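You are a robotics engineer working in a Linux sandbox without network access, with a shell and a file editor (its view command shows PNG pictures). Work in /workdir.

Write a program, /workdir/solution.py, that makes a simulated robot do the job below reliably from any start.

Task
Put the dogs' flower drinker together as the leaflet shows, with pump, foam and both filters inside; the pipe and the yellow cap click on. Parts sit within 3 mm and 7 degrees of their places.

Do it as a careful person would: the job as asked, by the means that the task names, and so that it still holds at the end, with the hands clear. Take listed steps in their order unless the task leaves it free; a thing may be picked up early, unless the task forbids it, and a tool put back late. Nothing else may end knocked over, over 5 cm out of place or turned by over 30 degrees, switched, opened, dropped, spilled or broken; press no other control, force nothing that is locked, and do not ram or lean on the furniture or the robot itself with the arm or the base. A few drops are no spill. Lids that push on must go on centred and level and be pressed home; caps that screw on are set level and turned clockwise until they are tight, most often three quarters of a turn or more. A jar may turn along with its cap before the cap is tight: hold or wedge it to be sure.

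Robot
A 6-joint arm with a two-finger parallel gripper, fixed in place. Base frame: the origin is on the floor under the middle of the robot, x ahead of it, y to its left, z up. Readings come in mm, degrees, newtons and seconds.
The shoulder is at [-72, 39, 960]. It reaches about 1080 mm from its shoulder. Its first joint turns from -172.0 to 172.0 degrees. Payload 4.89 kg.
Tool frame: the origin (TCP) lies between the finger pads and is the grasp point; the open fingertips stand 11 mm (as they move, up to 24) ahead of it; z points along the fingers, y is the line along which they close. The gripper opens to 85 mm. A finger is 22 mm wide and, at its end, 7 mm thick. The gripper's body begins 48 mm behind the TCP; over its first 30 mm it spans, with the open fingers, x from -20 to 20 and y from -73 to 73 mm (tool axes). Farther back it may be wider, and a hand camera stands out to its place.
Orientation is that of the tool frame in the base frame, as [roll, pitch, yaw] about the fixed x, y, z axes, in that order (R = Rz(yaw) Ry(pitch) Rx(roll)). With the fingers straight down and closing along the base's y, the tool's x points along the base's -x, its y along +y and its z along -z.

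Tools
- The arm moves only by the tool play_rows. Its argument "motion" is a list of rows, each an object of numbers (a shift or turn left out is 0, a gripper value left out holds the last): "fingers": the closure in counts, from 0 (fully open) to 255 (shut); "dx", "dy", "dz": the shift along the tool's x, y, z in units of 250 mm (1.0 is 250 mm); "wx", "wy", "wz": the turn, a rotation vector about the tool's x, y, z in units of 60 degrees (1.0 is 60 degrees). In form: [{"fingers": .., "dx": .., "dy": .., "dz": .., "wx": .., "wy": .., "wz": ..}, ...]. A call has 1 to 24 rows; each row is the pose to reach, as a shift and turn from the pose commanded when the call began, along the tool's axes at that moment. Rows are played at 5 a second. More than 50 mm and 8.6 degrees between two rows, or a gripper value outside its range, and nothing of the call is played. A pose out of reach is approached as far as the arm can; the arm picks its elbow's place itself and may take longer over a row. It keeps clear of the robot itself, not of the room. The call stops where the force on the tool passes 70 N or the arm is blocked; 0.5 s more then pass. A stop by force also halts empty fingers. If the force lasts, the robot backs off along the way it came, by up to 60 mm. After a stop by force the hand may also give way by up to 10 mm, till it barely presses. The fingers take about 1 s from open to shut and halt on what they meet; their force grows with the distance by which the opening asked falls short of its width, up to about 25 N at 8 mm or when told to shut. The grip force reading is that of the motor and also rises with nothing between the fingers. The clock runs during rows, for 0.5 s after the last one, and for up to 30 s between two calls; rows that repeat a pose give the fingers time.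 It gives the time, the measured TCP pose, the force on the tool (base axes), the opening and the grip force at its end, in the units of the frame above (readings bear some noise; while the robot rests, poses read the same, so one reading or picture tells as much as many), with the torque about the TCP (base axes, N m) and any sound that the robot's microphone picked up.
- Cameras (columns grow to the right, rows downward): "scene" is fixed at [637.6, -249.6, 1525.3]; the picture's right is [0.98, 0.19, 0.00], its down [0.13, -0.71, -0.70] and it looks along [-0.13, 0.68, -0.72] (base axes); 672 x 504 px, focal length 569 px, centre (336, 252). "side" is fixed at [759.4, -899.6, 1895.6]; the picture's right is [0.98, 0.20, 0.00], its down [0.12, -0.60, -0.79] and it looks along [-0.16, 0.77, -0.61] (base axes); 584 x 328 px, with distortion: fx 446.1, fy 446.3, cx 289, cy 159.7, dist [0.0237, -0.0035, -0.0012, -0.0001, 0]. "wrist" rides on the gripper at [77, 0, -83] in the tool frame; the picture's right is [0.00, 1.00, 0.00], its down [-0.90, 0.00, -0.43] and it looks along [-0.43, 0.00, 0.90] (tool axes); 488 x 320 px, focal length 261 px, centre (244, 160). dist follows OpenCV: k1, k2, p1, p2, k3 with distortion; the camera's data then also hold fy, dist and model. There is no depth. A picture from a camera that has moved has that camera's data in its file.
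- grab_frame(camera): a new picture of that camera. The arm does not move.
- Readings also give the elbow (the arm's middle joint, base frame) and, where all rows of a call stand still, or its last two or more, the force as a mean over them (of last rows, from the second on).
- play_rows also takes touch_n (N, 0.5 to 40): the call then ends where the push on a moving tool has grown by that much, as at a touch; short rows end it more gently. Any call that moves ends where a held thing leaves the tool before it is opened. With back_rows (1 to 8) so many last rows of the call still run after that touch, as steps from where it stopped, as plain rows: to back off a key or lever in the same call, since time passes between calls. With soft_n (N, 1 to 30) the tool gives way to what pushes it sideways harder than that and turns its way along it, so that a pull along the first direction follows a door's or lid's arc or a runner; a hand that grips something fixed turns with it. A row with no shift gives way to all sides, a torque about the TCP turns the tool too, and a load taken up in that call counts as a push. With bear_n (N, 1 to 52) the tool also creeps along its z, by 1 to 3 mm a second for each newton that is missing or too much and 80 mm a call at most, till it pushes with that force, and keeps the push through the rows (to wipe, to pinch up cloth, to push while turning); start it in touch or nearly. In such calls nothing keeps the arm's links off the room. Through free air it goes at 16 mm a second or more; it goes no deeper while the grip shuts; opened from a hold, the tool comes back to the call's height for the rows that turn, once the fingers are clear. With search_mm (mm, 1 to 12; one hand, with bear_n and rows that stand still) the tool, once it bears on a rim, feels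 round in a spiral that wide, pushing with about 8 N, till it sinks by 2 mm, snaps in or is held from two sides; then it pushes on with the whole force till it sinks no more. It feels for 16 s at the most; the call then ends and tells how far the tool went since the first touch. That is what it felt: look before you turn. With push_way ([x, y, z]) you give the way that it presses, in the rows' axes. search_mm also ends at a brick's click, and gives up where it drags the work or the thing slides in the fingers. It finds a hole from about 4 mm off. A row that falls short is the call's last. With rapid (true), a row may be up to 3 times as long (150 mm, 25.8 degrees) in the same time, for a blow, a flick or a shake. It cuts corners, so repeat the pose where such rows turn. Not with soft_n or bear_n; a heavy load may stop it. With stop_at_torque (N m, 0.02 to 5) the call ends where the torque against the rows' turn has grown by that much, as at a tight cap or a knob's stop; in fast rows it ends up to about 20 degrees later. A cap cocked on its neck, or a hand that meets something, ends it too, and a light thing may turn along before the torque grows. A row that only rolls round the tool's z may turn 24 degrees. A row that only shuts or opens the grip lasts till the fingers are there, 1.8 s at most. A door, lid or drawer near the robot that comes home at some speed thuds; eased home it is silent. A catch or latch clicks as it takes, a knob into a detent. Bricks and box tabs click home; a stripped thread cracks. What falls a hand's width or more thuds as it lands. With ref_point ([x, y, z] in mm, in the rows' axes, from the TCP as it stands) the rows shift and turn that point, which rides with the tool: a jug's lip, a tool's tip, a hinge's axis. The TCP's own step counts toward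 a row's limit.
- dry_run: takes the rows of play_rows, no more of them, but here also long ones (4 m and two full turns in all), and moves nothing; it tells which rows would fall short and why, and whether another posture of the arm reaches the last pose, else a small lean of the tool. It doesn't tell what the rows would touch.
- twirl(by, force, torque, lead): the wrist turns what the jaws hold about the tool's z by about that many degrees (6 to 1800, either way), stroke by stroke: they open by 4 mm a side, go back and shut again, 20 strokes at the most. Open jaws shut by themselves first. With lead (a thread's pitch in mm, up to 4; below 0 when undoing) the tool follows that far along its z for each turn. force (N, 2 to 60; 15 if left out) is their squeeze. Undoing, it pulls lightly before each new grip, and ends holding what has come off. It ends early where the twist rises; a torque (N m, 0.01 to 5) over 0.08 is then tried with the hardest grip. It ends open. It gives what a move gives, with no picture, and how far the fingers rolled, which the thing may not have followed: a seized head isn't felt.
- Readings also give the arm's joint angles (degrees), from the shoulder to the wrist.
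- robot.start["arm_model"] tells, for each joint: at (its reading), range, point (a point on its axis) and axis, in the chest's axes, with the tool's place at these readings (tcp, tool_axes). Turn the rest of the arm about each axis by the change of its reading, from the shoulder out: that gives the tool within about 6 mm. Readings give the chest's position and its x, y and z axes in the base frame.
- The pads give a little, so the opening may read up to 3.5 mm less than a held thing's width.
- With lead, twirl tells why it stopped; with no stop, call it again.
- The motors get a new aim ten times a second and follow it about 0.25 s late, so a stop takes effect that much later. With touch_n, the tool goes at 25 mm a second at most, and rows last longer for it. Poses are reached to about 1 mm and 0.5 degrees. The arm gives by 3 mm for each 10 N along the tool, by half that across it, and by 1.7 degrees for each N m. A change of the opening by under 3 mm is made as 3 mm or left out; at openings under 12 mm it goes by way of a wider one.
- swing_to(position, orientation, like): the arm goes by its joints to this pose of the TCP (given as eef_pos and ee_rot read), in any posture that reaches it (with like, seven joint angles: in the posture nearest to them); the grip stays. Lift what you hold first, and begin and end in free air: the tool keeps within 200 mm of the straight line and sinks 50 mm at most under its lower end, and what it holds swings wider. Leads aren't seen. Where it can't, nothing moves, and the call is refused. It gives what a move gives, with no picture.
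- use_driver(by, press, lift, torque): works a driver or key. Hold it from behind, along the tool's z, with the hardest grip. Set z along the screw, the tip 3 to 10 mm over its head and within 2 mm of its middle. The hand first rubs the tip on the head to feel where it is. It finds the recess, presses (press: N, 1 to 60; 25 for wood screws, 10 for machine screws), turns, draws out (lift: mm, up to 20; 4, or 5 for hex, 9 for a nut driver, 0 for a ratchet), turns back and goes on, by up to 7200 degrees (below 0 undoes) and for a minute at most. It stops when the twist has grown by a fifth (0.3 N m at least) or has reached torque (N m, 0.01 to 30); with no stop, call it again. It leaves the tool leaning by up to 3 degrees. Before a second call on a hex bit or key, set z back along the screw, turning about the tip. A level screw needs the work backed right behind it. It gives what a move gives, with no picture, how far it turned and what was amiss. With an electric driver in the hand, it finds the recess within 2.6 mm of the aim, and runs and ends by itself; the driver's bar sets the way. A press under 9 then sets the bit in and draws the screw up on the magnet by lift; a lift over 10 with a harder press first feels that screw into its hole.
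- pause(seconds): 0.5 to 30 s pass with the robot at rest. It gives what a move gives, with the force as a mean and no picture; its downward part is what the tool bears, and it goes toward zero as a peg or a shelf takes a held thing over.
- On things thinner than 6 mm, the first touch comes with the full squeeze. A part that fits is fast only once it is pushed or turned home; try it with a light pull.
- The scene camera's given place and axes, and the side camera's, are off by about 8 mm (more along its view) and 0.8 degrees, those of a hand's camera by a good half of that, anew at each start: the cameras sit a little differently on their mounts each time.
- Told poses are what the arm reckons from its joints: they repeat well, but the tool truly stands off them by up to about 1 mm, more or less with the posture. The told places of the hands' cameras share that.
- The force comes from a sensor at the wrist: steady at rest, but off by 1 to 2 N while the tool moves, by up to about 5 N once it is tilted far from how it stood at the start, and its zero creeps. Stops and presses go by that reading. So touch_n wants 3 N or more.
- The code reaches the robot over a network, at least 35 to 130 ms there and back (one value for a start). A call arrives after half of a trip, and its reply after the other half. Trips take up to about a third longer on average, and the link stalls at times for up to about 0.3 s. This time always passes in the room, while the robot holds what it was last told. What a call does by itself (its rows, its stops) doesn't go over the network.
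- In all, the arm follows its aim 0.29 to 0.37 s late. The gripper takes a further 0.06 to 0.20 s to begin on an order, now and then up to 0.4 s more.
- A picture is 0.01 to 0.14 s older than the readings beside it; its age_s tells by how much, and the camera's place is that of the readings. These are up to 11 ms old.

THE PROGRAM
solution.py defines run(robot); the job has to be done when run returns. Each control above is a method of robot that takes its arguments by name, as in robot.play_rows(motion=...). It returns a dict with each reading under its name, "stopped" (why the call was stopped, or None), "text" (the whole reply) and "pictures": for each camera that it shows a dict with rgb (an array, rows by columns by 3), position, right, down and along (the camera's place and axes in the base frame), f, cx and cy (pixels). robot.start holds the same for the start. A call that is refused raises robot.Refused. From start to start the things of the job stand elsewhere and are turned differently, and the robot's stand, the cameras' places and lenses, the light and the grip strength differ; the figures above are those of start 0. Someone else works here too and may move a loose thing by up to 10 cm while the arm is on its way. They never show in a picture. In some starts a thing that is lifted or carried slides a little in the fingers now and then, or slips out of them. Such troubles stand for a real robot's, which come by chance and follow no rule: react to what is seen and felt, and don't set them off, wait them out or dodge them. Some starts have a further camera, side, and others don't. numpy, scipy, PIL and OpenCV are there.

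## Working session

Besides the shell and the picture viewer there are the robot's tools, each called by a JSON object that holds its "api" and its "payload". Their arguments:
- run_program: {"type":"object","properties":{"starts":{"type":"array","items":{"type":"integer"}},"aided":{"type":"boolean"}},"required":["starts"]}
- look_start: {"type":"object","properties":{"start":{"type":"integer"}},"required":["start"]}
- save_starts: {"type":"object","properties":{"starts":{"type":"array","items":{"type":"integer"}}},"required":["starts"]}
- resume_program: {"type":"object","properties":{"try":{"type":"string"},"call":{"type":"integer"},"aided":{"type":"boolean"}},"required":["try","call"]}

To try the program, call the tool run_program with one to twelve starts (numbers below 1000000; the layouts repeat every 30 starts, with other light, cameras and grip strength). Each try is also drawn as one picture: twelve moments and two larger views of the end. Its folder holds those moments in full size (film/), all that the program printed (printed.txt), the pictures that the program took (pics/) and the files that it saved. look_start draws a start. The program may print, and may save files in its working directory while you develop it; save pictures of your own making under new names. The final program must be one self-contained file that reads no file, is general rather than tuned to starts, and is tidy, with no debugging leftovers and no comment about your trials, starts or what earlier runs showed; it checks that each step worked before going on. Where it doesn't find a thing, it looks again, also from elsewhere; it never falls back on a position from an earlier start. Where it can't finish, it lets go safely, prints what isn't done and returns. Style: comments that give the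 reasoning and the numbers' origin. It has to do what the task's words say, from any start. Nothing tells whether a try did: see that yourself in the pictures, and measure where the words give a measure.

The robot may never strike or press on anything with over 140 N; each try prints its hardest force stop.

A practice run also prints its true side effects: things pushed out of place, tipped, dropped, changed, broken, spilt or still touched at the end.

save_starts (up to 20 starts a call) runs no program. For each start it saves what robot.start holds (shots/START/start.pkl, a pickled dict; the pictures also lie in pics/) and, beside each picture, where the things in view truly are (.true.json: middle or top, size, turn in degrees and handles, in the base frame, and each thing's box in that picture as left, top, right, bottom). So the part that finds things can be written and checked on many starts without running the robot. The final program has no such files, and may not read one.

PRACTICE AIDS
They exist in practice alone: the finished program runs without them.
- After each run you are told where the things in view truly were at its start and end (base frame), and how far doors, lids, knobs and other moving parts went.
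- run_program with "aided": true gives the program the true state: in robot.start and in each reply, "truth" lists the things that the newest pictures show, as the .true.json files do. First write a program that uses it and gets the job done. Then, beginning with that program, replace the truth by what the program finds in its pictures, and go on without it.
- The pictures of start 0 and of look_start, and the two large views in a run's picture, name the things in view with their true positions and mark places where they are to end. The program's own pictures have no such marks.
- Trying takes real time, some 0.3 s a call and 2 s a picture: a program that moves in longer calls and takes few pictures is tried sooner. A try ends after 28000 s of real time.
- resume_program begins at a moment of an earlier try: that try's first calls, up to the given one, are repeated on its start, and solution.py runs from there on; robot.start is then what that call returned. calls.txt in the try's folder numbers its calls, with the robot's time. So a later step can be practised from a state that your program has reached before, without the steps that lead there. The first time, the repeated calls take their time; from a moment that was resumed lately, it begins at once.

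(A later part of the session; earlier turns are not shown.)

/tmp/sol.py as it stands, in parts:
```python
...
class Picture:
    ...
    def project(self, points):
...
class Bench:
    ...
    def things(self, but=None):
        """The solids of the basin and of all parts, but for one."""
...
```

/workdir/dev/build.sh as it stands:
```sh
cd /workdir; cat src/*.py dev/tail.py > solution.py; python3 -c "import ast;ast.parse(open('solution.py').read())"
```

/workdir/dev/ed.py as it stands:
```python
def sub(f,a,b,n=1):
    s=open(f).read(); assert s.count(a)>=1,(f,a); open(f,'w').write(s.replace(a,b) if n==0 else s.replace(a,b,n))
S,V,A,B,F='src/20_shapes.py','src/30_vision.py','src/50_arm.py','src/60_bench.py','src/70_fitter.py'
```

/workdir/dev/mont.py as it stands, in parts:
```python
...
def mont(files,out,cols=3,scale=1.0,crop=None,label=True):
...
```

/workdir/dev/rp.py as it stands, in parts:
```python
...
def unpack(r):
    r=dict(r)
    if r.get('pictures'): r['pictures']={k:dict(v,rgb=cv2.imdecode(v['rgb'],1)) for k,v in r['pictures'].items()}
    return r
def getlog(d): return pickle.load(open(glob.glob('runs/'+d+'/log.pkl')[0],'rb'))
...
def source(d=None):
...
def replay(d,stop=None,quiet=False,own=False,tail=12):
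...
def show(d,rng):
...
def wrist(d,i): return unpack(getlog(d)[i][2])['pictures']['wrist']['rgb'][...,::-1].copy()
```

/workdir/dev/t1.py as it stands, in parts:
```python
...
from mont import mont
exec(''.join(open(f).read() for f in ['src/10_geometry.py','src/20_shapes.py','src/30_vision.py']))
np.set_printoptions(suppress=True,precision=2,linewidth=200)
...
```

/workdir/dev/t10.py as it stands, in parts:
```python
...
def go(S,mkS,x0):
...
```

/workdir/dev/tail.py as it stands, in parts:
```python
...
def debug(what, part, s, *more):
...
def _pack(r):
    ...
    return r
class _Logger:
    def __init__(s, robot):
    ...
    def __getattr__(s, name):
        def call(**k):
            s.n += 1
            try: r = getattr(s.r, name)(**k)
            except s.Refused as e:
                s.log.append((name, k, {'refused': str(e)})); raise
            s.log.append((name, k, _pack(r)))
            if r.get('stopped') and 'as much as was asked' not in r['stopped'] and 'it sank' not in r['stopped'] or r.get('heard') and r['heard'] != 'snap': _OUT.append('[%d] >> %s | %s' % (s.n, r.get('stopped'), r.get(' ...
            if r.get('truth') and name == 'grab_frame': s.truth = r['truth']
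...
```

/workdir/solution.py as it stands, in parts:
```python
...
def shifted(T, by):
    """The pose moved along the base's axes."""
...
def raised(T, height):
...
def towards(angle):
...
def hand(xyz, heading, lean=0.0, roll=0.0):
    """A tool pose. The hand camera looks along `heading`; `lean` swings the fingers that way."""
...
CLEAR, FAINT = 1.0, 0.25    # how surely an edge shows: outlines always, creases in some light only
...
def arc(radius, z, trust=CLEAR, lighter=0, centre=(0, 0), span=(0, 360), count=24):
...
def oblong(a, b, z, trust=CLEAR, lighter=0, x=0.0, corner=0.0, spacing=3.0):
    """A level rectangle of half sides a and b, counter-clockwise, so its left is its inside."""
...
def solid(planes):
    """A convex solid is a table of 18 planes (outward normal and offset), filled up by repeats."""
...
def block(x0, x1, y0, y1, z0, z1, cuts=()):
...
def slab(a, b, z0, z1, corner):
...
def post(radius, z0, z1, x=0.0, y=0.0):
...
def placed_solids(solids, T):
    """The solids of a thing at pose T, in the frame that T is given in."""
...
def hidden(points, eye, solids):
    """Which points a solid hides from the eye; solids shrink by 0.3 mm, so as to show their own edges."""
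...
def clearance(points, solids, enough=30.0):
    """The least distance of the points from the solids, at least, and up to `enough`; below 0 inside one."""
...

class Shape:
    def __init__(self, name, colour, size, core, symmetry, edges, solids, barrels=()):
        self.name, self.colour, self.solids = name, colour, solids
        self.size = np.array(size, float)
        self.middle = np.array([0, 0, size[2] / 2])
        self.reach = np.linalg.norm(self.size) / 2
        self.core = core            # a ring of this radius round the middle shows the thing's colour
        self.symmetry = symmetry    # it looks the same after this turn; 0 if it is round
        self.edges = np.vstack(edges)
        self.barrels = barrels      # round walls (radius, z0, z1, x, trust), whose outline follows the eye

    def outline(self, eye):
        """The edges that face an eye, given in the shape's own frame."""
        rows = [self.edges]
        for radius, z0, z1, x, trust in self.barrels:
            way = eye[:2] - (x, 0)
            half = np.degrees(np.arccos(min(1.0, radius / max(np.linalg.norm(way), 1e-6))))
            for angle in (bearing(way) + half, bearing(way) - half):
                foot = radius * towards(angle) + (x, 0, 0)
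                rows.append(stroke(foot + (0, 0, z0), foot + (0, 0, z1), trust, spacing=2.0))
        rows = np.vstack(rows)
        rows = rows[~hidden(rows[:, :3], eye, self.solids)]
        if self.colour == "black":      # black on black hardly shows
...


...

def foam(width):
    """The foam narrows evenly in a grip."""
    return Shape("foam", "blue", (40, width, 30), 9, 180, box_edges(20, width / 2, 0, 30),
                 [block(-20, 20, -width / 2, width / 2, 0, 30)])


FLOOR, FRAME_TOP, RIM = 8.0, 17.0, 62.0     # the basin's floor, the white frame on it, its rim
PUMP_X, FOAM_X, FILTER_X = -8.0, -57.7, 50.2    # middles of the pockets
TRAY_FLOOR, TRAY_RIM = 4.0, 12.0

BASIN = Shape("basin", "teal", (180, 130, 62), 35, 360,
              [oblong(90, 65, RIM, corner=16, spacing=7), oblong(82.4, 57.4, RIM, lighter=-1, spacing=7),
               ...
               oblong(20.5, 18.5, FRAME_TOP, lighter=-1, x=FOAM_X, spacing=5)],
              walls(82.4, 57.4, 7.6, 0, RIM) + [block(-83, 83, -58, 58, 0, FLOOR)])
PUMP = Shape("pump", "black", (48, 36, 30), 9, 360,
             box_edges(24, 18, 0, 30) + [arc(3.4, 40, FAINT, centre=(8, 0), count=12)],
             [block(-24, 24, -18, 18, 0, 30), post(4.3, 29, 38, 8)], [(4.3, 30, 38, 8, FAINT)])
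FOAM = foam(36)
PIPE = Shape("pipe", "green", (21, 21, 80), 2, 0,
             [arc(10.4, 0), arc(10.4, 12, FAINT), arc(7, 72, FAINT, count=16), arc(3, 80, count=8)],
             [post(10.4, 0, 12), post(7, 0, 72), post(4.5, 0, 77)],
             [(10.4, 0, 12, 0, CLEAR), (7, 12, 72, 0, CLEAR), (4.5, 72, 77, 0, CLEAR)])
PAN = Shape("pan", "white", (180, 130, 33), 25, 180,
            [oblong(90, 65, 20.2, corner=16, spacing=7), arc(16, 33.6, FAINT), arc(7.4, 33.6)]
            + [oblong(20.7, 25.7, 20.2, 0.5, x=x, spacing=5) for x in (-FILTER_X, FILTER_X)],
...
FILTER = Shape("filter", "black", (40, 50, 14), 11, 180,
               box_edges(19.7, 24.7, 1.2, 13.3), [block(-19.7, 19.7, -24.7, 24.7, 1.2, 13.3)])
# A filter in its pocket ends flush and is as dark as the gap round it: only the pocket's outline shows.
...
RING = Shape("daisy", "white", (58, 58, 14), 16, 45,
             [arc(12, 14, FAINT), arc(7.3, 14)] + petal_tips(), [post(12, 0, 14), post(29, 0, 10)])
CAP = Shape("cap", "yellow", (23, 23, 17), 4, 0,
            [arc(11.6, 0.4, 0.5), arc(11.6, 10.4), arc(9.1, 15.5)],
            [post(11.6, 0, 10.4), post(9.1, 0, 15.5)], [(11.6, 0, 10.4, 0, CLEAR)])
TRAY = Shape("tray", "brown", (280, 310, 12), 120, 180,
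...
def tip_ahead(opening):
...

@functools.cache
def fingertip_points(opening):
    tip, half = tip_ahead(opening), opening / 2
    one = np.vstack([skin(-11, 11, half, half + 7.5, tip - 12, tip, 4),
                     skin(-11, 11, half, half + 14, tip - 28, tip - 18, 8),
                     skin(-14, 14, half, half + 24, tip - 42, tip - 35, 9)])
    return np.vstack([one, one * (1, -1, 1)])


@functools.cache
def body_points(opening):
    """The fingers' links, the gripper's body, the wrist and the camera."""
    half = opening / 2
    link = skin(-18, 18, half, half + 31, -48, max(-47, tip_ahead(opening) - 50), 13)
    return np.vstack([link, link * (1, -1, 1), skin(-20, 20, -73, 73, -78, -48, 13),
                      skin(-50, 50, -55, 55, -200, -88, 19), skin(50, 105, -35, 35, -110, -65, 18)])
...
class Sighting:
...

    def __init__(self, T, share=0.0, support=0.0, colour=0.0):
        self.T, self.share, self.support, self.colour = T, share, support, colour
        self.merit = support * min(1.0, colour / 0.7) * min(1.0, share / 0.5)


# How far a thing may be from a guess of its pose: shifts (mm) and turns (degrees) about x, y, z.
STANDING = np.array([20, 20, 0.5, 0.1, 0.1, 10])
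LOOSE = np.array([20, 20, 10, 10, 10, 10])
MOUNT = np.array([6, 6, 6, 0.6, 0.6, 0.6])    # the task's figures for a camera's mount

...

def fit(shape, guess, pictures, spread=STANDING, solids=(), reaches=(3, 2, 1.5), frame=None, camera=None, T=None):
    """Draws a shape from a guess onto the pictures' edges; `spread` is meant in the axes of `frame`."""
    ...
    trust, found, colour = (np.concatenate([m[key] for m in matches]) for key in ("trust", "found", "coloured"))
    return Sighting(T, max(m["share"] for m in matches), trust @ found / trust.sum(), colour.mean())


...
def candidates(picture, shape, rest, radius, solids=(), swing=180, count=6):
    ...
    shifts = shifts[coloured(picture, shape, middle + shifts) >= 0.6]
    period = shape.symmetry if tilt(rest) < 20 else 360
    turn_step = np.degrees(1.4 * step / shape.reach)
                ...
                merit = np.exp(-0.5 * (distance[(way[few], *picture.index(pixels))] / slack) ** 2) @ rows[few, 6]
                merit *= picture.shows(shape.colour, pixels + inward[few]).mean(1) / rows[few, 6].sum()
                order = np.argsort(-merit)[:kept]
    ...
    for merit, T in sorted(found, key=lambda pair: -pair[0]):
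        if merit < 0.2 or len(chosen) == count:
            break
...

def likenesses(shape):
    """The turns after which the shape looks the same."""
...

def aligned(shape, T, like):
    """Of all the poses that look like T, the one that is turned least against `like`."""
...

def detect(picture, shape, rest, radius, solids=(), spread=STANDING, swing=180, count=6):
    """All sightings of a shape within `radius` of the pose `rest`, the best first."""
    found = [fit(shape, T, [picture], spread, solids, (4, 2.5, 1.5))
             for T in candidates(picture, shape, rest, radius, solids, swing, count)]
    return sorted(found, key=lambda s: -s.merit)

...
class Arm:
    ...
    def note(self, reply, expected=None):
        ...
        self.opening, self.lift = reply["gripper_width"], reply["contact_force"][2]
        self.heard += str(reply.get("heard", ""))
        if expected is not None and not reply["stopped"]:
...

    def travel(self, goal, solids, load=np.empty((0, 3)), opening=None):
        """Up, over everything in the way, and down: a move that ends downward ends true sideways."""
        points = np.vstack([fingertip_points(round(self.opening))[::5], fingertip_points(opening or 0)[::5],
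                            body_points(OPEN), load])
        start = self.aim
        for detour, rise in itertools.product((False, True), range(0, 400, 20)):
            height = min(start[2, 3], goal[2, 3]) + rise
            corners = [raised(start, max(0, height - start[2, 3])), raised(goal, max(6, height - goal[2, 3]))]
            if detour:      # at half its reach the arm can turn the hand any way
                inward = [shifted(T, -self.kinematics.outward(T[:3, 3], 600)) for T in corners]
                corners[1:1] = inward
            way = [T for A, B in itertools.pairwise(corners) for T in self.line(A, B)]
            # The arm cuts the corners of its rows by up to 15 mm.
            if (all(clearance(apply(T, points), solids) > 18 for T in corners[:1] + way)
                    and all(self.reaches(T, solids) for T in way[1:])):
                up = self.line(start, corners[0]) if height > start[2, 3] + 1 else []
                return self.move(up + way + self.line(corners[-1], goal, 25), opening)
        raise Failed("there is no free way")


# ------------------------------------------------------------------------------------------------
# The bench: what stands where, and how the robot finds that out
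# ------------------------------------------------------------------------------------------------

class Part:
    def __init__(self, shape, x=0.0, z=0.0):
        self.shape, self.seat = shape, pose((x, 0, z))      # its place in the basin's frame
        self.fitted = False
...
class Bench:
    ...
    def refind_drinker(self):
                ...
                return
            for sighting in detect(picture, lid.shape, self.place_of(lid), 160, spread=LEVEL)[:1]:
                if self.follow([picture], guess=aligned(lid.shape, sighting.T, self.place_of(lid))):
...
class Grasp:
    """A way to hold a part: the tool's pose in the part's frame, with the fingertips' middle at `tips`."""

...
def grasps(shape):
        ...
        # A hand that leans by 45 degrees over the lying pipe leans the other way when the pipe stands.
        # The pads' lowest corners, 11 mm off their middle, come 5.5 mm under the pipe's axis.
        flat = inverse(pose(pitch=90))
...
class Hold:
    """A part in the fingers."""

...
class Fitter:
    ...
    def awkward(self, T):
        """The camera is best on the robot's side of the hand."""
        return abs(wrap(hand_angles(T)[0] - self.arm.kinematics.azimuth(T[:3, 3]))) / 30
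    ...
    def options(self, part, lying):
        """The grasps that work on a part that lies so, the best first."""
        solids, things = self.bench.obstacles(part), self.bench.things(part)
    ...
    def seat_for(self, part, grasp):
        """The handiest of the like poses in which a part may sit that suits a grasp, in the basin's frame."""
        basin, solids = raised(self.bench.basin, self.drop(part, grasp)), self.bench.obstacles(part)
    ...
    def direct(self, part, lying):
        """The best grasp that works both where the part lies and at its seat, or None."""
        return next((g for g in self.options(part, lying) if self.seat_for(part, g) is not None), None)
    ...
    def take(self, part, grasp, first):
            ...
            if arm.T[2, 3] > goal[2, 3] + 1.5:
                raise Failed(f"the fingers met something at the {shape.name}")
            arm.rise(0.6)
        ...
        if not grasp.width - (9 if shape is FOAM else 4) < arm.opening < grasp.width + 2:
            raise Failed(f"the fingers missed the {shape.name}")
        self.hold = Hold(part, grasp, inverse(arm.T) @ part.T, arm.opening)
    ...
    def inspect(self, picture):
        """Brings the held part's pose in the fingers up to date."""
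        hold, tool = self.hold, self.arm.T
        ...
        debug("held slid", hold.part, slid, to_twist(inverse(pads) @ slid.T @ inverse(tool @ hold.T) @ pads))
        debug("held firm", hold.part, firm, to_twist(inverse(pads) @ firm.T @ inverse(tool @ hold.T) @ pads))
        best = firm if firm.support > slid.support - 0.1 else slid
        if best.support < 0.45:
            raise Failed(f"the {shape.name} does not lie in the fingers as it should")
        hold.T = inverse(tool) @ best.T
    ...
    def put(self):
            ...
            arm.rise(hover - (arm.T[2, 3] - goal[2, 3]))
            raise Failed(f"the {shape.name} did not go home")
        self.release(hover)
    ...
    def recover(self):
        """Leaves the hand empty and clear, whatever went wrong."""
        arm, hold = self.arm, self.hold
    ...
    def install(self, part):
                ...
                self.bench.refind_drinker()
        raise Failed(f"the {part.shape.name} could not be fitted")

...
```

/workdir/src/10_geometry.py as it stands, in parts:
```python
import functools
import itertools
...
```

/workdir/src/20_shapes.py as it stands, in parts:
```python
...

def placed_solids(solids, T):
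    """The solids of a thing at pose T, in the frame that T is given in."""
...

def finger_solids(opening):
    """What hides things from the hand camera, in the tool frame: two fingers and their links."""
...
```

```bash
cd /workdir && export OMP_NUM_THREADS=1; python3 - <<'E'
import sys; sys.path[:0]=['dev']
from rp import *
g=replay('014_start7',stop=82,own=True,tail=1)
b=g['self'].bench if hasattr(g['self'],'bench') else g['self']
L=getlog('014_start7'); arm=b.arm
p=g['Picture'](unpack(L[81][2])['pictures']['wrist'],b.cameras['wrist'],g['placed_solids'](g['finger_solids'](14),arm.T))
im=cv2.resize(p.rgb[...,::-1].astype(np.uint8),None,fx=2,fy=2,interpolation=cv2.INTER_CUBIC)
m=g['match'](p,g['BASIN'],b.basin,b.things(b.parts[0]),1.5)
for a,f in zip(p.project(g['apply'](b.basin,m['points'])),m['found']): cv2.circle(im,tuple(((a+.5)*2).astype(int)),2,(0,255,0) if f else (0,0,255),-1)
mont([im,np.hstack([wrist('014_start13',120),wrist('014_start5',154)])],'v/a.png',1)
E
```

```text
[5] While looking at the basin: the basin is not where it was.
[81] At the pipe: the drinker has been moved.
-> End('end')
[81] !! At the pipe: the drinker has been moved.Traceback (most recent call last):
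  File "<stdin>", line 5, in <module>
AttributeError: 'Arm' object has no attribute 'arm'. Did you mean: 'aim'?
```

View /workdir/v/a.png

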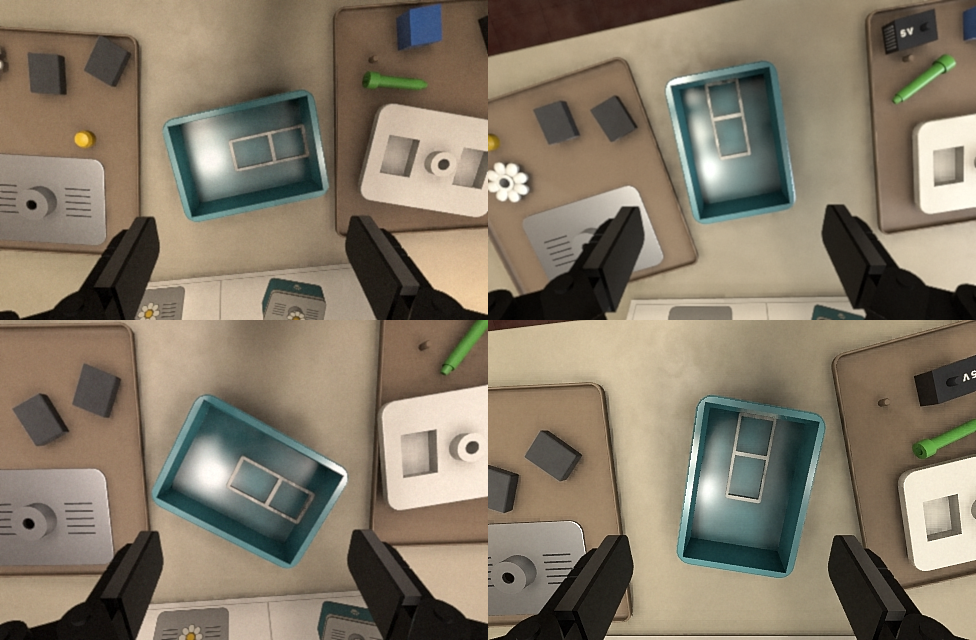

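```bash
cd /workdir && export OMP_NUM_THREADS=1; rm v/a.png; cat >> dev/rp.py <<'E'
def marks(g,p,shape,T,solids=(),scale=2):
    im=cv2.resize(p.rgb[...,::-1].astype(np.uint8),None,fx=scale,fy=scale,interpolation=cv2.INTER_CUBIC)
    m=g['match'](p,shape,T,solids,1.5)
    if m:
        for a,f in zip(p.project(g['apply'](T,m['points'])),m['found']): cv2.circle(im,tuple(((a+.5)*scale).astype(int)),2,(0,255,0) if f else (0,0,255),-1)
    return im
E
python3 - <<'E'
import sys; sys.path[:0]=['dev']
from rp import *
g=replay('014_start7',stop=82,own=True,tail=1)
b=g['bench']
L=getlog('014_start7'); arm=b.arm
p=g['Picture'](unpack(L[81][2])['pictures']['wrist'],b.cameras['wrist'],g['placed_solids'](g['finger_solids'](14),arm.T))
im=marks(g,p,g['BASIN'],b.basin,b.things(b.parts[0]))
mont([im,np.hstack([wrist('014_start13',120),wrist('014_start5',154)])],'v/a.png',1)
E
```

```text
[5] While looking at the basin: the basin is not where it was.
[81] At the pipe: the drinker has been moved.
-> End('end')
[81] !! At the pipe: the drinker has been moved.
```

View /workdir/v/a.png

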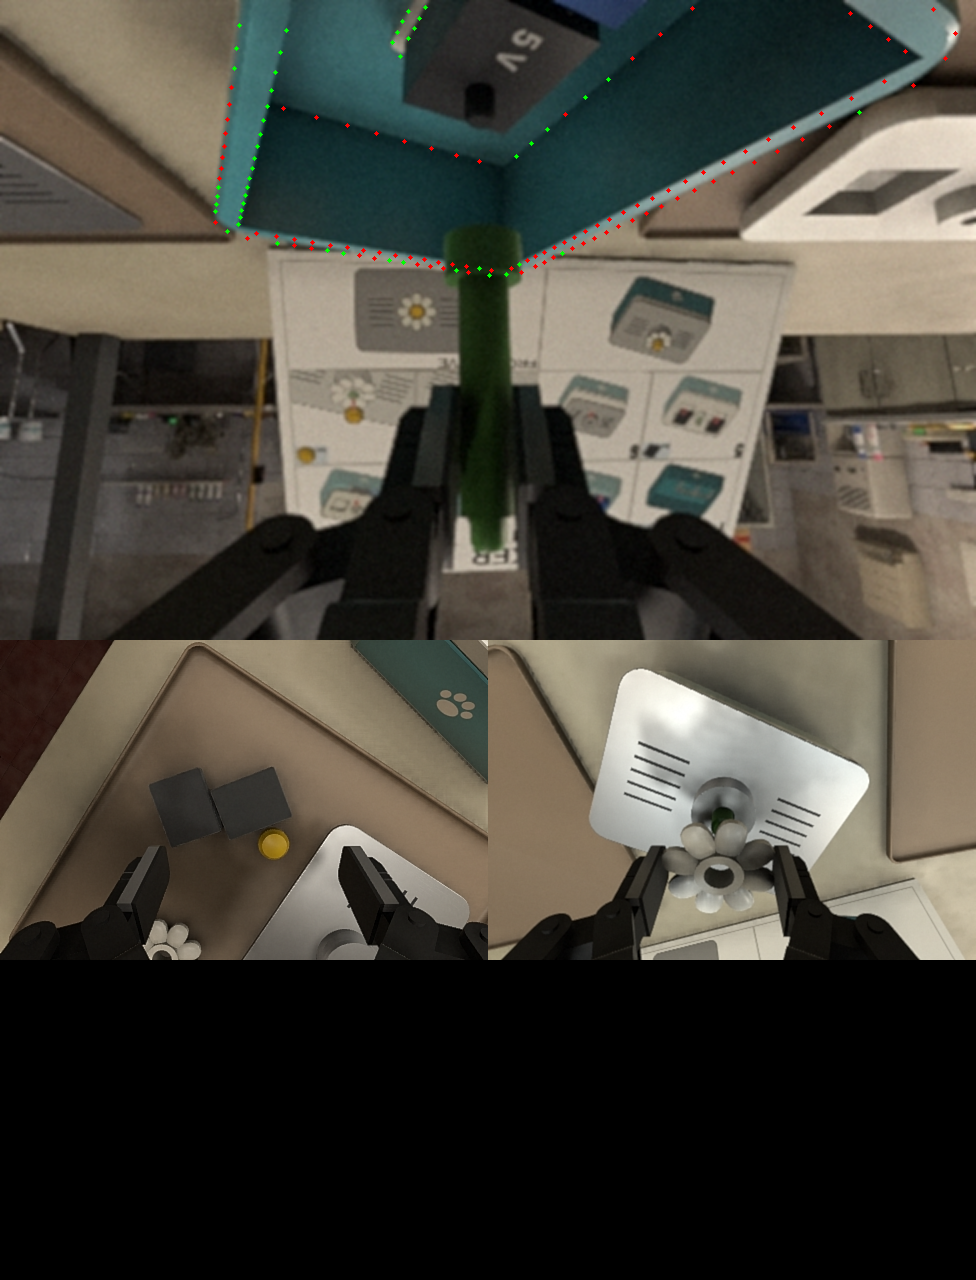

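```bash
cd /workdir && cat > dev/probe_drag.py <<'E'

def run(robot):
    np.set_printoptions(suppress=True, precision=1)
    st=dict(robot.start)
    print([k for k in st.keys()])
    class R: pass
    import pickle
    arm=Arm(robot)
    def truth():
        r=robot.grab_frame(camera='wrist')
        print([(t['centre'],t['yaw'],t['tilt']) for t in r['truth'] if 'charcoal' in t['name'] or 'cap' in t['name']])
    truth()
    top=hand((792,267,758+tip_ahead(0)),20)
    arm.move(arm.line(arm.aim,raised(top,40)),0)
    for way,f in ((70,3),(150,5)):
        print(arm.lower(raised(top,-4),3),arm.T[:3,3],arm.lift)
        goal=shifted(arm.aim,25*towards(way))
        print(arm.play(arm.line(arm.aim,goal,3),bear_n=f),arm.T[:3,3],arm.lift)
        top=shifted(top,25*towards(way))
        arm.rise(40)
        truth()
E
(cat src/10* src/20* src/30* src/50*; cat dev/probe_drag.py) > solution.py
```

```text
(no output)
```

{"api": "resume_program", "payload": {"try": "014_start13", "call": 120, "aided": true}}

```text
start 13: the program ran to its end; ended at 245 s after 10 calls; force stops 0; side effects: none; picture: runs/015_start13/film.png
truly, at the start (base frame, mm): drinker basin middle [713.0, 461.0, 771.0], turned 36.0 degrees; drinker pump middle [355.0, 634.0, 764.0], turned -9.0 degrees; filter foam middle [441.0, 512.0, 759.0], turned -23.0 degrees; filter pan middle [498.0, 720.0, 760.0], turned 21.0 degrees; charcoal filter middle [857.0, 118.0, 751.0], turned -56.0 degrees; charcoal filter middle [786.0, 221.0, 751.0], turned -81.0 degrees; drinking deck middle [924.0, 318.0, 755.0], turned -43.0 degrees; daisy ring middle [896.0, 179.0, 751.0], turned -43.0 degrees; riser pipe middle [616.0, 623.0, 753.0], turned -155.0 degrees; spout cap middle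 [824.0, 278.0, 752.0], turned 10.0 degrees; drinker parts tray middle [479.0, 663.0, 748.0], turned -52.0 degrees
truly, at the end (base frame, mm): drinker basin middle [712.0, 460.0, 771.0], turned 36.0 degrees; drinker pump middle [706.0, 455.0, 768.0], turned 36.0 degrees; filter foam middle [666.0, 425.0, 763.0], turned 36.0 degrees; filter pan middle [712.0, 460.0, 810.0], turned 36.0 degrees; charcoal filter middle [792.0, 267.0, 751.0], turned -169.0 degrees; charcoal filter middle [786.0, 218.0, 751.0], turned -81.0 degrees; drinking deck middle [924.0, 318.0, 755.0], turned -43.0 degrees; daisy ring middle [896.0, 180.0, 751.0], turned -43.0 degrees; riser pipe middle [712.0, 459.0, 818.0], turned -109.0 degrees; spout cap middle [825.0, 278.0, 752.0], turned 10.0 degrees; drinker parts tray middle [873.0, 264.0, 746.0], turned -43.0 degrees; drinker leaflet middle [895.0, 698.0, 873.0], turned -50.0 degrees
['stopped', 'text', 'time_s', 'eef_pos', 'ee_rot', 'contact_force', 'ft_torque', 'gripper_width', 'grasp_force', 'joint angles', 'elbow', 'chest position', 'chest axes', 'taken', 'truth', 'pictures', 'arm_model']
[([792.0, 267.0, 751.0], -169.0, 180), ([786.0, 218.0, 751.0], -81.0, 0), ([825.0, 278.0, 752.0], 10.0, 0)]
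stopped in row 9: the force on the tool changed by as much as was asked; the commanded pose now lies on the row's line, as far along as the tool got [791.9 266.5 781.3] 1.1
None [800.3 290.5 781.4] 3.8
[([792.0, 267.0, 751.0], -169.0, 180), ([786.0, 218.0, 751.0], -81.0, 0), ([825.0, 278.0, 752.0], 10.0, 0)]
stopped in row 9: the force on the tool changed by as much as was asked; the commanded pose now lies on the row's line, as far along as the tool got [800.7 290.7 781.4] 0.8
None [779.1 302.8 775. ] 0.2
[([792.0, 267.0, 751.0], -169.0, 180), ([786.0, 218.0, 751.0], -81.0, 0), ([825.0, 278.0, 752.0], 10.0, 0)]
```

```bash
cd /workdir && for p in pipe pan deck daisy cap pump; do grep -h "down $p\|search $p \[\|push $p" runs/014*/debug.txt | sed 's/the force on the tool changed b.\?//' | awk '{$1="";printf "%s |", $0} END{print ""}' | sed 's/ | down/\n down/g' | sed "s/ $p//g" | cut -c1-200 | head -9; echo "^^ $p"; done; grep -h "seated" runs/014*/debug.txt | awk '{print $3,$4,$5}' | sort | awk '{a[$1]=a[$1]" "$2} END{for(k in a)print k,a[k]}';  grep -h "held slid" runs/014*/debug.txt | awk '{print $4,$6}' | sort | awk '{a[$1]=a[$1]" "$2} END{for(k in a)print k,a[k]}'
```

```text
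 down [ 0.7 0.1 1.3 0.1 -0.4 -0.1] 1.1 | push [ 2. -0.2 0.1 -0. -1.1 -0. ] 13.8 | push [ 1.7 -0.4 -10.4 -0. -1.1 -0. ] 13.6 snap
 down [ 0.7 -0.2 2.4 -0. 0. 0.1] 1.4 | push [ 1.2 0.1 1.2 -0.1 -0.9 0.2] 14.7 snap
 down [ 0.8 -0.2 2.2 -0.2 -0.3 -0.2] 0.3 | push [ 1.6 -0.1 1.9 0.1 -0.8 -0.2] 12.0 | push [ 1.9 -0.3 -6.3 0. -1.3 -0.3] 17.8 snap
 down [ 0.7 0. 2.4 0.2 -0.3 -0. ] 2.4 | push [ 1.4 -0.1 1.8 -0.1 -0.8 0. ] 14.3 | push [ 2.1 -0. -8. -0.1 -1.1 0.1] 17.7 snap
 down [ 0.1 -0.6 1.3 -0.2 0.1 -0.3] 1.6 | push [ 0.8 -0.6 -0. -0. -0.4 0.2] 3.2 snap
 down [-0.3 0.7 2.2 0.2 -0.2 -0. ] 1.1 | push [ 0.6 0.3 2. -0. -0.9 0.1] 14.7 | push [ 1.5 -0.1 0.6 -0.3 -2. 0.1] 31.0 snap
 down [ 0.4 0.3 1.7 -0.1 -0.3 0.2] 3.0 | push [ 0.8 0.2 0.4 -0.1 -0.7 0.3] 15.7 snap
 down [ 0.5 0. 1.8 0.1 -0.4 0.2] 3.0 | push [ 1. 0.4 0. 0. -1.4 0.3] 16.9 snap |
^^ pipe
 down [-0.8 -0.9 1.4 -0.3 0.1 -0.3] 0.7
 down [ 0.2 -0.1 57.3 0. -0.1 -0.1] -0.9 | search [-0.6 0.4 0.5 0. -0. -0.1] 1.0
 down [ 0.1 0.9 0.4 -0.1 0.1 0.2] 1.8
 down [-0.2 0.6 57.2 0.3 0.2 -0.1] -1.1 | search [-1.2 -0.4 -0. 0.1 -0.3 0.5] -1.0
 down [ 0.2 -0.3 56.4 -0. -0.1 -0.4] 0.2 | search [ 0.7 -0.1 56.6 0.1 -0. -0.2] 2.9 | search [ 1.2 0.1 -0.3 -1.3 -0.8 -0.1] 1.2
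 down [ 0.2 0.5 56.9 -0.1 -0.2 -0.1] 1.0 | search [ 0.3 0.1 0.8 0. -0. 0.4] 0.4
 down [-0.6 0.4 0.9 0.1 -0.2 0.3] -1.3
 down [-0.2 0.5 56.2 0.2 0.2 -0.2] -1.6 | search [ 1. -0.9 -1.1 0.4 0.3 -0.2] -0.3 |
^^ pan
 down [ 0.2 -0.3 0.9 0.1 -0.1 0.1] -0.1
 down [-0.2 0.6 19.3 0.1 -0. -0.3] 0.6 | search [ 2.1 -0.3 14. 0.5 0.6 0.1] 1.9 | search [ 1.1 -0.7 0.7 0.2 -0.3 -0.8] 3.7
 down [-0.9 -0. -0. 0.3 -0. 0. ] 0.1
 down [-0.1 -0.6 0.5 0. -0. -0. ] 0.5
 down [-0.2 0.1 17.8 0.1 -0.2 -0.2] -1.0 | search [ 1.1 -1.1 0.3 1. -0.3 -0. ] 0.4
 down [-0. -0. 18.9 -0. -0.2 -0. ] -1.4 | search [-3.2 -2.8 14. 0.2 -0.3 -0. ] 0.7 | search [-0.9 -2. 0.6 0.5 0.2 0. ] 0.5
 down [ 0.3 -0. 18.6 0.1 -0. 0.1] -1.2 | search [-0.8 -1.4 -1.3 0. 0.1 0.1] 0.5 |
^^ deck
 down [ 0.4 -0.2 14.5 0.2 -0. -0.2] 0.4 | search [ 0.3 2. -1. 0. -0.3 -0.1] -0.1
 down [ 0.3 -0.2 0.3 0.1 -0.2 -0.1] 1.3
 down [ 0.4 -0.1 0.1 -0.3 0.1 0.1] 0.4
 down [ 0.1 0.2 14.1 -0.1 -0. 0.2] -0.3 | search [ 2.3 2.7 -2.2 -0.3 0.4 0.2] -0.4
 down [ 0.3 -0.2 14.1 0. -0.3 -0.1] 1.4 | search [ 1.4 -2.4 -0.2 0.2 -0.1 0. ] 1.3
 down [ 0.5 -0.5 14.5 0.1 -0. -0.1] 1.9 | search [ 1.7 2.3 0.1 -0.6 0. 0. ] 2.1
 down [ 0.1 0.4 14.2 0.1 -0.2 0. ] 0.1 | search [ 0. 0.7 -0.8 0.1 -0.1 0.2] 0.5 |
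^^ daisy
 down [-0.3 -0.8 1.5 -0.2 0.1 -0.2] 0.6 | push [-0.2 -0.7 -0.7 -0.4 -0.1 -0.2] 12.9 snap
 down [ 0.1 -0.2 1.6 -0.2 -0. 0.2] 1.1 | push [ 0.2 -0.5 0.3 -0.2 -0.1 0.2] 15.4 snap
 down [ 0.5 -0.2 1.5 0.2 0.1 -0.1] 1.2 | push [ 0.8 -0.2 0.2 0.2 -0.2 -0.1] 13.4 snap
 down [ 0. -0.2 0.7 -0. 0. -0.3] -0.7 snap
 down [-0.2 0.4 1.1 0.1 0.2 -0.1] 1.6 | push [-0.1 0.2 0.2 0.4 0.1 -0.1] 13.4 snap
 down [ 0.5 0.5 1.4 -0. 0.1 0.1] 0.9 | push [ 0.7 0.7 -0.5 0. 0. 0.1] 14.4 snap |
^^ cap
 down [ 0.6 -0. 1. 0.2 -0.2 0.2] 0.4
 down [-0.3 -0. 1.1 0. -0.1 -0.2] 1.0
 down [-0.3 0.4 0.5 0. -0.1 0.3] 0.3
 down [ 0.4 0.2 0.6 0.2 -0. -0.1] 1.1
 down [-0.6 -0.2 0.9 -0. -0.3 -0. ] 1.0
 down [-0.3 0.5 2.2 0. 0.1 -0.2] 1.9
 down [ 0.2 -0.2 0.8 -0.1 -0.1 0.1] 0.8
 down [ 0. -0.7 0.4 0. -0. 0.1] 1.0
 down [-0.2 0.3 0.9 0. -0.1 -0. ] 1.0 |
^^ pump
pan  m0.91 m0.92 m0.92 m0.93 m0.98 m0.99 m0.99 m0.99
pipe  m0.81 m0.84 m0.86 m0.87 m0.87 m0.89 m0.89 m0.96
daisy  m0.90 m0.94 m0.95 m0.95 m0.95 m0.95 m0.97
cap  m0.88 m0.89 m0.90 m0.92 m0.94 m0.94
pump  m0.81 m0.90 m0.93 m0.94 m0.94 m0.95 m0.96 m0.96 m0.98
deck  m0.97 m0.98 m0.98 m0.98 m0.98 m0.99 m0.99
foam  m0.92 m0.93 m0.95 m0.95 m0.96 m0.97 m0.97 m0.98 m0.98
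filter  m0.96 m0.98 m1.00 m1.00 m1.00 m1.00 m1.00 m1.00 m1.00 m1.00 m1.00 m1.00 m1.00 m1.00
pan  s0.85 s0.90 s0.95 s0.96 s0.97 s0.98 s0.99 s0.99
pipe  s0.67 s0.67 s0.68 s0.69 s0.76 s0.77 s0.79 s0.84 s0.89 s0.89 s0.90 s0.92 s0.95 s0.95 s0.97
daisy  s0.61 s0.84 s0.85 s0.88 s0.91 s0.93 s0.93
cap  s0.88 s0.90 s0.90 s0.94 s0.95 s0.96
pump  s0.76 s0.86 s0.90 s0.90 s0.91 s0.91 s0.91 s0.94 s0.96
deck  s0.70 s0.76 s0.78 s0.79 s0.82 s0.90 s0.93
foam  s0.59 s0.84 s0.87 s0.91 s0.92 s0.94 s0.95 s0.95 s0.98 s0.98 s0.99
filter  s0.84 s0.84 s0.86 s0.89 s0.90 s0.90 s0.92 s0.92 s0.92 s0.94 s0.95 s0.95 s0.97 s0.98
```

```bash
cd /workdir && export OMP_NUM_THREADS=1; python3 - <<'E'
import sys; sys.path[:0]=['dev']
from rp import *
h={}; exec(source(),h); np.set_printoptions(precision=1)
for d in ('012_start3','014_start3'):
    r=getlog(d)[69][2]; T=h['pose'](r['eef_pos'],*r['ee_rot'][::-1]); print(h['hand_angles'](T),r['eef_pos'])
    B=h['pose']((555,416,740),-138)
    P=h['apply'](np.linalg.inv(T)@B,h['oblong'](90,65,62,corner=16,spacing=2)[:,:3])
    P=P[(abs(P[:,1])<45)&(P[:,2]>-150)]; print(P[np.argsort(-P[:,0])[:8]])
E
ls runs/012_start3/film; python3 - <<'E'
import cv2,glob
fs=sorted(glob.glob('/workdir/runs/013_start3/film/*')); print(fs)
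E
```

```text
[-50.2 -48.3   0.2] [372.4, 489.9, 773.0]
[[ -51.8   44.5 -101.6]
 [ -51.9   42.5 -101.7]
 [ -51.9   40.6 -101.8]
 [ -52.    38.6 -101.8]
 [ -52.    36.6 -101.9]
 [ -52.1   34.6 -101.9]
 [ -52.1   32.7 -102. ]
 [ -52.2   30.7 -102.1]]
[-49.3 -48.3   0.3] [372.3, 490.8, 773.2]
[[ -52.9   44.4 -102.5]
 [ -52.9   42.4 -102.5]
 [ -53.    40.5 -102.5]
 [ -53.    38.5 -102.6]
 [ -53.    36.5 -102.6]
 [ -53.1   34.5 -102.7]
 [ -53.1   32.6 -102.7]
 [ -53.1   30.6 -102.8]]
00_0s.png
01_18s.png
02_31s.png
03_65s.png
04_78s.png
05_95s.png
06_106s.png
07_128s.png
08_144s.png
09_172s.png
10_194s.png
11_220s.png
['/workdir/runs/013_start3/film/00_0s.png', '/workdir/runs/013_start3/film/01_18s.png', '/workdir/runs/013_start3/film/02_31s.png', '/workdir/runs/013_start3/film/03_51s.png', '/workdir/runs/013_start3/film/04_65s.png', '/workdir/runs/013_start3/film/05_78s.png', '/workdir/runs/013_start3/film/06_89s.png', '/workdir/runs/013_start3/film/07_100s.png', '/workdir/runs/013_start3/film/08_112s.png', '/workdir/runs/013_start3/film/09_119s.png', '/workdir/runs/013_start3/film/10_137s.png', '/workdir/runs/013_start3/film/11_150s.png']
```

```bash
cd /workdir && cp -r src dev/src_014 && python3 - <<'E'
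import sys; sys.path[:0]=['dev']
from ed import *
# ---- shapes
s=open(S).read()
a=s.index('class Shape:'); b=s.index('    def outline(self, eye):')
s=s[:a]+'''class Shape:
    def __init__(self, name, colour, size, core, symmetry, edges, solids, barrels=(), rests=(), flips=False, tint=0.7):
        self.name, self.colour, self.solids = name, colour, solids
        self.size = np.array(size, float)
        self.middle = np.array([0, 0, size[2] / 2])
        self.reach = np.linalg.norm(self.size) / 2
        self.core = core            # a ring of this radius round the middle shows the thing's colour,
        self.tint = tint            # at least over this share
        self.symmetry = symmetry    # it looks the same after this turn; 0 if it is round
        self.flips = flips          # and also upside down
        self.edges = np.vstack(edges)
        self.barrels = barrels      # round walls (radius, z0, z1, x, trust), whose outline follows the eye
        self.points = np.vstack([self.edges[:, :3], self.edges[:, :3] * (1, 1, 0)])
        # The ways it can lie on a floor, each given by pitch and roll; the handiest comes first.
        self.rests = [self.grounded(pose(pitch=pitch, roll=roll)) for pitch, roll in rests or [(0, 0)]]

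    def grounded(self, T):
        """Turned like T, with the middle over the origin and the lowest point at height 0."""
        T = shifted(T, -apply(T, self.middle))
        return raised(T, -apply(T, self.points)[:, 2].min())

'''+s[b:]
s=s.replace('''                 [block(-20, 20, -width / 2, width / 2, 0, 30)])''','''                 [block(-20, 20, -width / 2, width / 2, 0, 30)], rests=BOX_RESTS, flips=True)''')
s=s.replace('''def foam(width):''','''BOX_RESTS = [(0, 0), (90, 0), (0, 90)]


def foam(width):''')
s=s.replace('''BASIN = Shape("basin", "teal", (180, 130, 62), 35, 360,''','''# The lamps glare on the basin's floor, so less of it looks teal.
BASIN = Shape("basin", "teal", (180, 130, 62), 50, 360,''')
s=s.replace('''[block(-83, 83, -58, 58, 0, FLOOR)])''','''[block(-83, 83, -58, 58, 0, FLOOR)], tint=0.4)''')
s=s.replace('''[arc(3.4, 40, FAINT, centre=(8, 0), count=12)],
             [block(-24, 24, -18, 18, 0, 30), post(4.3, 29, 38, 8)], [(4.3, 30, 38, 8, FAINT)])''','''[arc(3.4, 40, centre=(8, 0), count=12)],
             [block(-24, 24, -18, 18, 0, 30), post(4.3, 29, 38, 8)], [(4.3, 30, 38, 8, CLEAR)],
             rests=BOX_RESTS + [(-90, 0), (0, -90), (196, 0)])''')
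s=s.replace('''(4.5, 72, 77, 0, CLEAR)])''','''(4.5, 72, 77, 0, CLEAR)],
             rests=[(93.2, 0), (0, 0)])     # it lies on its collar and its far end''')
s=s.replace('''[block(-19.7, 19.7, -24.7, 24.7, 1.2, 13.3)])''','''[block(-19.7, 19.7, -24.7, 24.7, 1.2, 13.3)],
               rests=BOX_RESTS, flips=True)''')
s=s.replace('''[(11.6, 0, 10.4, 0, CLEAR)])''','''[(11.6, 0, 10.4, 0, CLEAR)],
            rests=[(0, 0), (90, 0), (180, 0)])''')
s=s.replace('''[post(12, 0, 14), post(29, 0, 10)])''','''[post(12, 0, 14), post(29, 0, 10)],
             rests=[(0, 0), (180, 0)])''')
a=s.index('@functools.cache\ndef fingertip_points')
s=s[:a]+'''@functools.cache
def finger_points(opening):
    """Both fingers, which thicken toward their links."""
    tip, half = tip_ahead(opening), opening / 2
    one = np.vstack([skin(-11, 11, half, half + 7.5, tip - 12, tip, 4),
                     skin(-11, 11, half, half + 14, tip - 28, tip - 18, 6),
                     skin(-14, 14, half, half + 24, tip - 42, tip - 35, 7),
                     skin(-18, 18, half, half + 31, -48, max(-47, tip - 50), 8)])
    return np.vstack([one, one * (1, -1, 1)])


# The gripper's body, the wrist behind it and the camera.
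BODY = np.vstack([skin(-20, 20, -73, 73, -78, -48, 13), skin(-54, 54, -54, 54, -200, -88, 19),
                  skin(50, 105, -35, 35, -110, -65, 18)])
'''
open(S,'w').write(s)
# ---- vision
sub(V,'''    def __init__(self, T, share=0.0, support=0.0, colour=0.0):
        self.T, self.share, self.support, self.colour = T, share, support, colour
        self.merit = support * min(1.0, colour / 0.7) * min(1.0, share / 0.5)''','''    def __init__(self, T=None, share=0.0, support=0.0, colour=0.0):
        self.T, self.share, self.support, self.colour = T, share, support, colour
        self.merit = support * min(1.0, colour) * min(1.0, share / 0.75)


def best_of(sightings):
    return max(sightings, key=lambda s: s.merit, default=Sighting())''')
sub(V,"trust @ found / trust.sum(), colour.mean())","trust @ found / trust.sum(), colour.mean() / shape.tint)")
sub(V,">= 0.6]",">= 0.85 * shape.tint]")
sub(V,"if tilt(rest) < 20 else 360","if tilt(rest) < 5 else 360")
sub(V,"merit *= picture.shows(shape.colour, pixels + inward[few]).mean(1) / rows[few, 6].sum()","merit *= picture.shows(shape.colour, pixels + inward[few]).mean(1) / rows[few, 6].sum()")
sub(V,"if merit < 0.2 or len(chosen) == count:","if merit < 0.25 * shape.tint or len(chosen) == count:")
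s=open(V).read()
a=s.index('def likenesses'); b=s.index('def aligned')
s=s[:a]+s[b:]
a=s.index('def detect(')
s=s[:a]+'''def detect(picture, shape, rest, radius, solids=(), spread=STANDING, swing=180, count=6):
    """All sightings of a shape within `radius` of the pose `rest`."""
    return [fit(shape, T, [picture], spread, solids, (4, 2.5, 1.5))
            for T in candidates(picture, shape, rest, radius, solids, swing, count)]
'''
s=s.replace('''STANDING = np.array([20, 20, 0.5, 0.1, 0.1, 10])
LOOSE = np.array([20, 20, 10, 10, 10, 10])
MOUNT = np.array([6, 6, 6, 0.6, 0.6, 0.6])    # the task's figures for a camera's mount''','''LEVEL = np.array([20, 20, 0.02, 0.01, 0.01, 10])    # on a floor whose height is known
ROUGH = np.array([20, 20, 3, 1, 1, 10])             # on the table or in a tray
LEANING = np.array([20, 20, 3, 3, 3, 10])           # or on a tray's rim
LOOSE = np.array([20, 20, 10, 10, 10, 10])          # or anyhow
MOUNT = np.array([6, 6, 6, 0.6, 0.6, 0.6])          # the task's figures for a camera's mount''').replace('spread=STANDING','spread=LEVEL')
open(V,'w').write(s)
# ---- arm
sub(A,'''        self.heard += str''','''        self.holds = reply["grasp_force"] > 3       # empty fingers read 0, the soft foam 8 N, hard things 30 N
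        self.heard += str''')
s=open(A).read()
a=s.index('    def travel(')
s=s[:a]+'''    def travel(self, goal, solids, load=np.empty((0, 3)), opening=None):
        """Goes to a pose just high enough to clear everything, so that a load that slips falls only a little."""
        points = np.vstack([finger_points(round(self.opening))[::7], finger_points(opening or 0)[::7], BODY, load])
        start, step = self.aim, 22 if len(load) else 32
        low = min(start[2, 3], goal[2, 3])
        # The second route leads by half the arm's reach, where it can turn the hand any way.
        inward = [shifted(T, -self.kinematics.outward(T[:3, 3], 600)) for T in (start, goal)]
        for corners in ([start, goal], [start, *inward, goal]):
            way = [start] + [T for A, B in itertools.pairwise(corners) for T in self.line(A, B, step)]
            # A move that ends downward ends true sideways.
            least = [start[2, 3]] + [low] * (len(way) - 2) + [goal[2, 3] + 6]
            heights = np.array([self.headroom(T, z, points, solids) for T, z in zip(way, least)])
            apart = abs(np.subtract.outer(range(len(way)), range(len(way))))
            heights = (heights - step * (apart - 1).clip(0)).max(1)     # ramps instead of steps
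            way = [raised(T, z - T[2, 3]) for T, z in zip(way, heights)]
            if all(self.reaches(T, solids) for T in way[1:]):
                if heights[0] > start[2, 3] + 1:
                    self.move(self.line(start, way[0], step / 2))
                return self.move(way[1:] + self.line(way[-1], goal, 22), opening)
        raise Failed("there is no free way")

    def headroom(self, T, least, points, solids):
        """The lowest height at which the hand may pass a place; the arm cuts corners by up to 15 mm."""
        passes = [raised(T, z - T[2, 3]) for z in least + np.arange(0, 400, 8)]
        free = [T for T in itertools.dropwhile(lambda T: clearance(apply(T, points), solids) < 18, passes)] or passes[-1:]
        return next((T for T in free[::3] if self.reaches(T, solids)), free[0])[2, 3]
'''
open(A,'w').write(s)
E
cat > src/60_bench.py <<'E'


# ------------------------------------------------------------------------------------------------
# The bench: what stands where, and how the robot finds that out
# ------------------------------------------------------------------------------------------------

class Part:
    def __init__(self, shape, x=0.0, z=0.0):
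        self.shape, self.seat = shape, pose((x, 0, z))      # its place in the basin's frame
        self.fitted = shape is BASIN
        self.loose = shape in (PIPE, CAP)       # until it has clicked on
        self.T = None           # where it lies before it is fitted, if that is known
        self.trace = None       # where to look for it first


def normal(shape, T):
    """Of all the poses that look like T, the one nearest to one of the shape's rests."""
    turns = [pose(yaw=yaw) for yaw in range(0, 360, shape.symmetry or 1)]
    if shape.flips:
        turns += [turn @ pose((0, 0, shape.size[2]), roll=180) for turn in turns]
    return max((T @ turn for turn in turns), key=lambda T: max(T[2, :3] @ rest[2, :3] for rest in shape.rests))


def rest_number(shape, T):
    return int(np.argmax([T[2, :3] @ rest[2, :3] for rest in shape.rests]))


def levelled(shape, T, height):
    """The nearest pose in which a part rests on a level floor at that height."""
    rest = shape.rests[rest_number(shape, T)]
    turn = T[:3, :3] @ rest[:3, :3].T
    yaw = np.degrees(np.arctan2(turn[1, 0] - turn[0, 1], turn[0, 0] + turn[1, 1]))
    return pose((*apply(T, shape.middle)[:2], height), yaw) @ rest


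def askew(shape):
    """Poses of a part that leans on something, close enough together for a fit to bridge."""
    if shape is PIPE:
        return [shape.grounded(pose(pitch=pitch)) for pitch in (30, 50, 72, 112, 132, 152)]
    return [shape.grounded(pose(pitch=pitch, roll=roll) @ rest) for rest in shape.rests
            for pitch, roll in ((20, 0), (-20, 0), (0, 20), (0, -20))]


class Bench:
    def __init__(self, robot, arm, parts):
        self.robot, self.arm, self.parts = robot, arm, parts
        self.cameras = {name: Camera() for name in robot.start["pictures"]}
        self.table = 740.0      # a table's usual height, until it is measured
        self.basin = self.centre = None
        self.trays, self.rims, self.fixtures = [], [], []

    def place_of(self, part):
        return self.basin @ part.seat if part.fitted and self.basin is not None else part.T

    def things(self, but=None):
        """The solids of the basin and of all parts, but for one."""
        return [s for part in self.parts if part is not but and self.place_of(part) is not None
                for s in placed_solids(part.shape.solids, self.place_of(part))]

    def obstacles(self, but=None):
        return self.things(but) + self.rims + self.fixtures + [solid((0, 0, 1, self.table))]

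    def floor(self, point):
        """The height of the table or tray under a point."""
        in_tray = any((abs(apply(inverse(T), point))[:2] < TRAY.size[:2] / 2).all() for T in self.trays)
        return self.table + TRAY_FLOOR * in_tray

    def summit(self):
        """The height of the drinker as far as it is built."""
        return self.table + max(p.seat[2, 3] + p.shape.size[2] for p in self.parts if p.fitted)

    def snap(self, name="wrist"):
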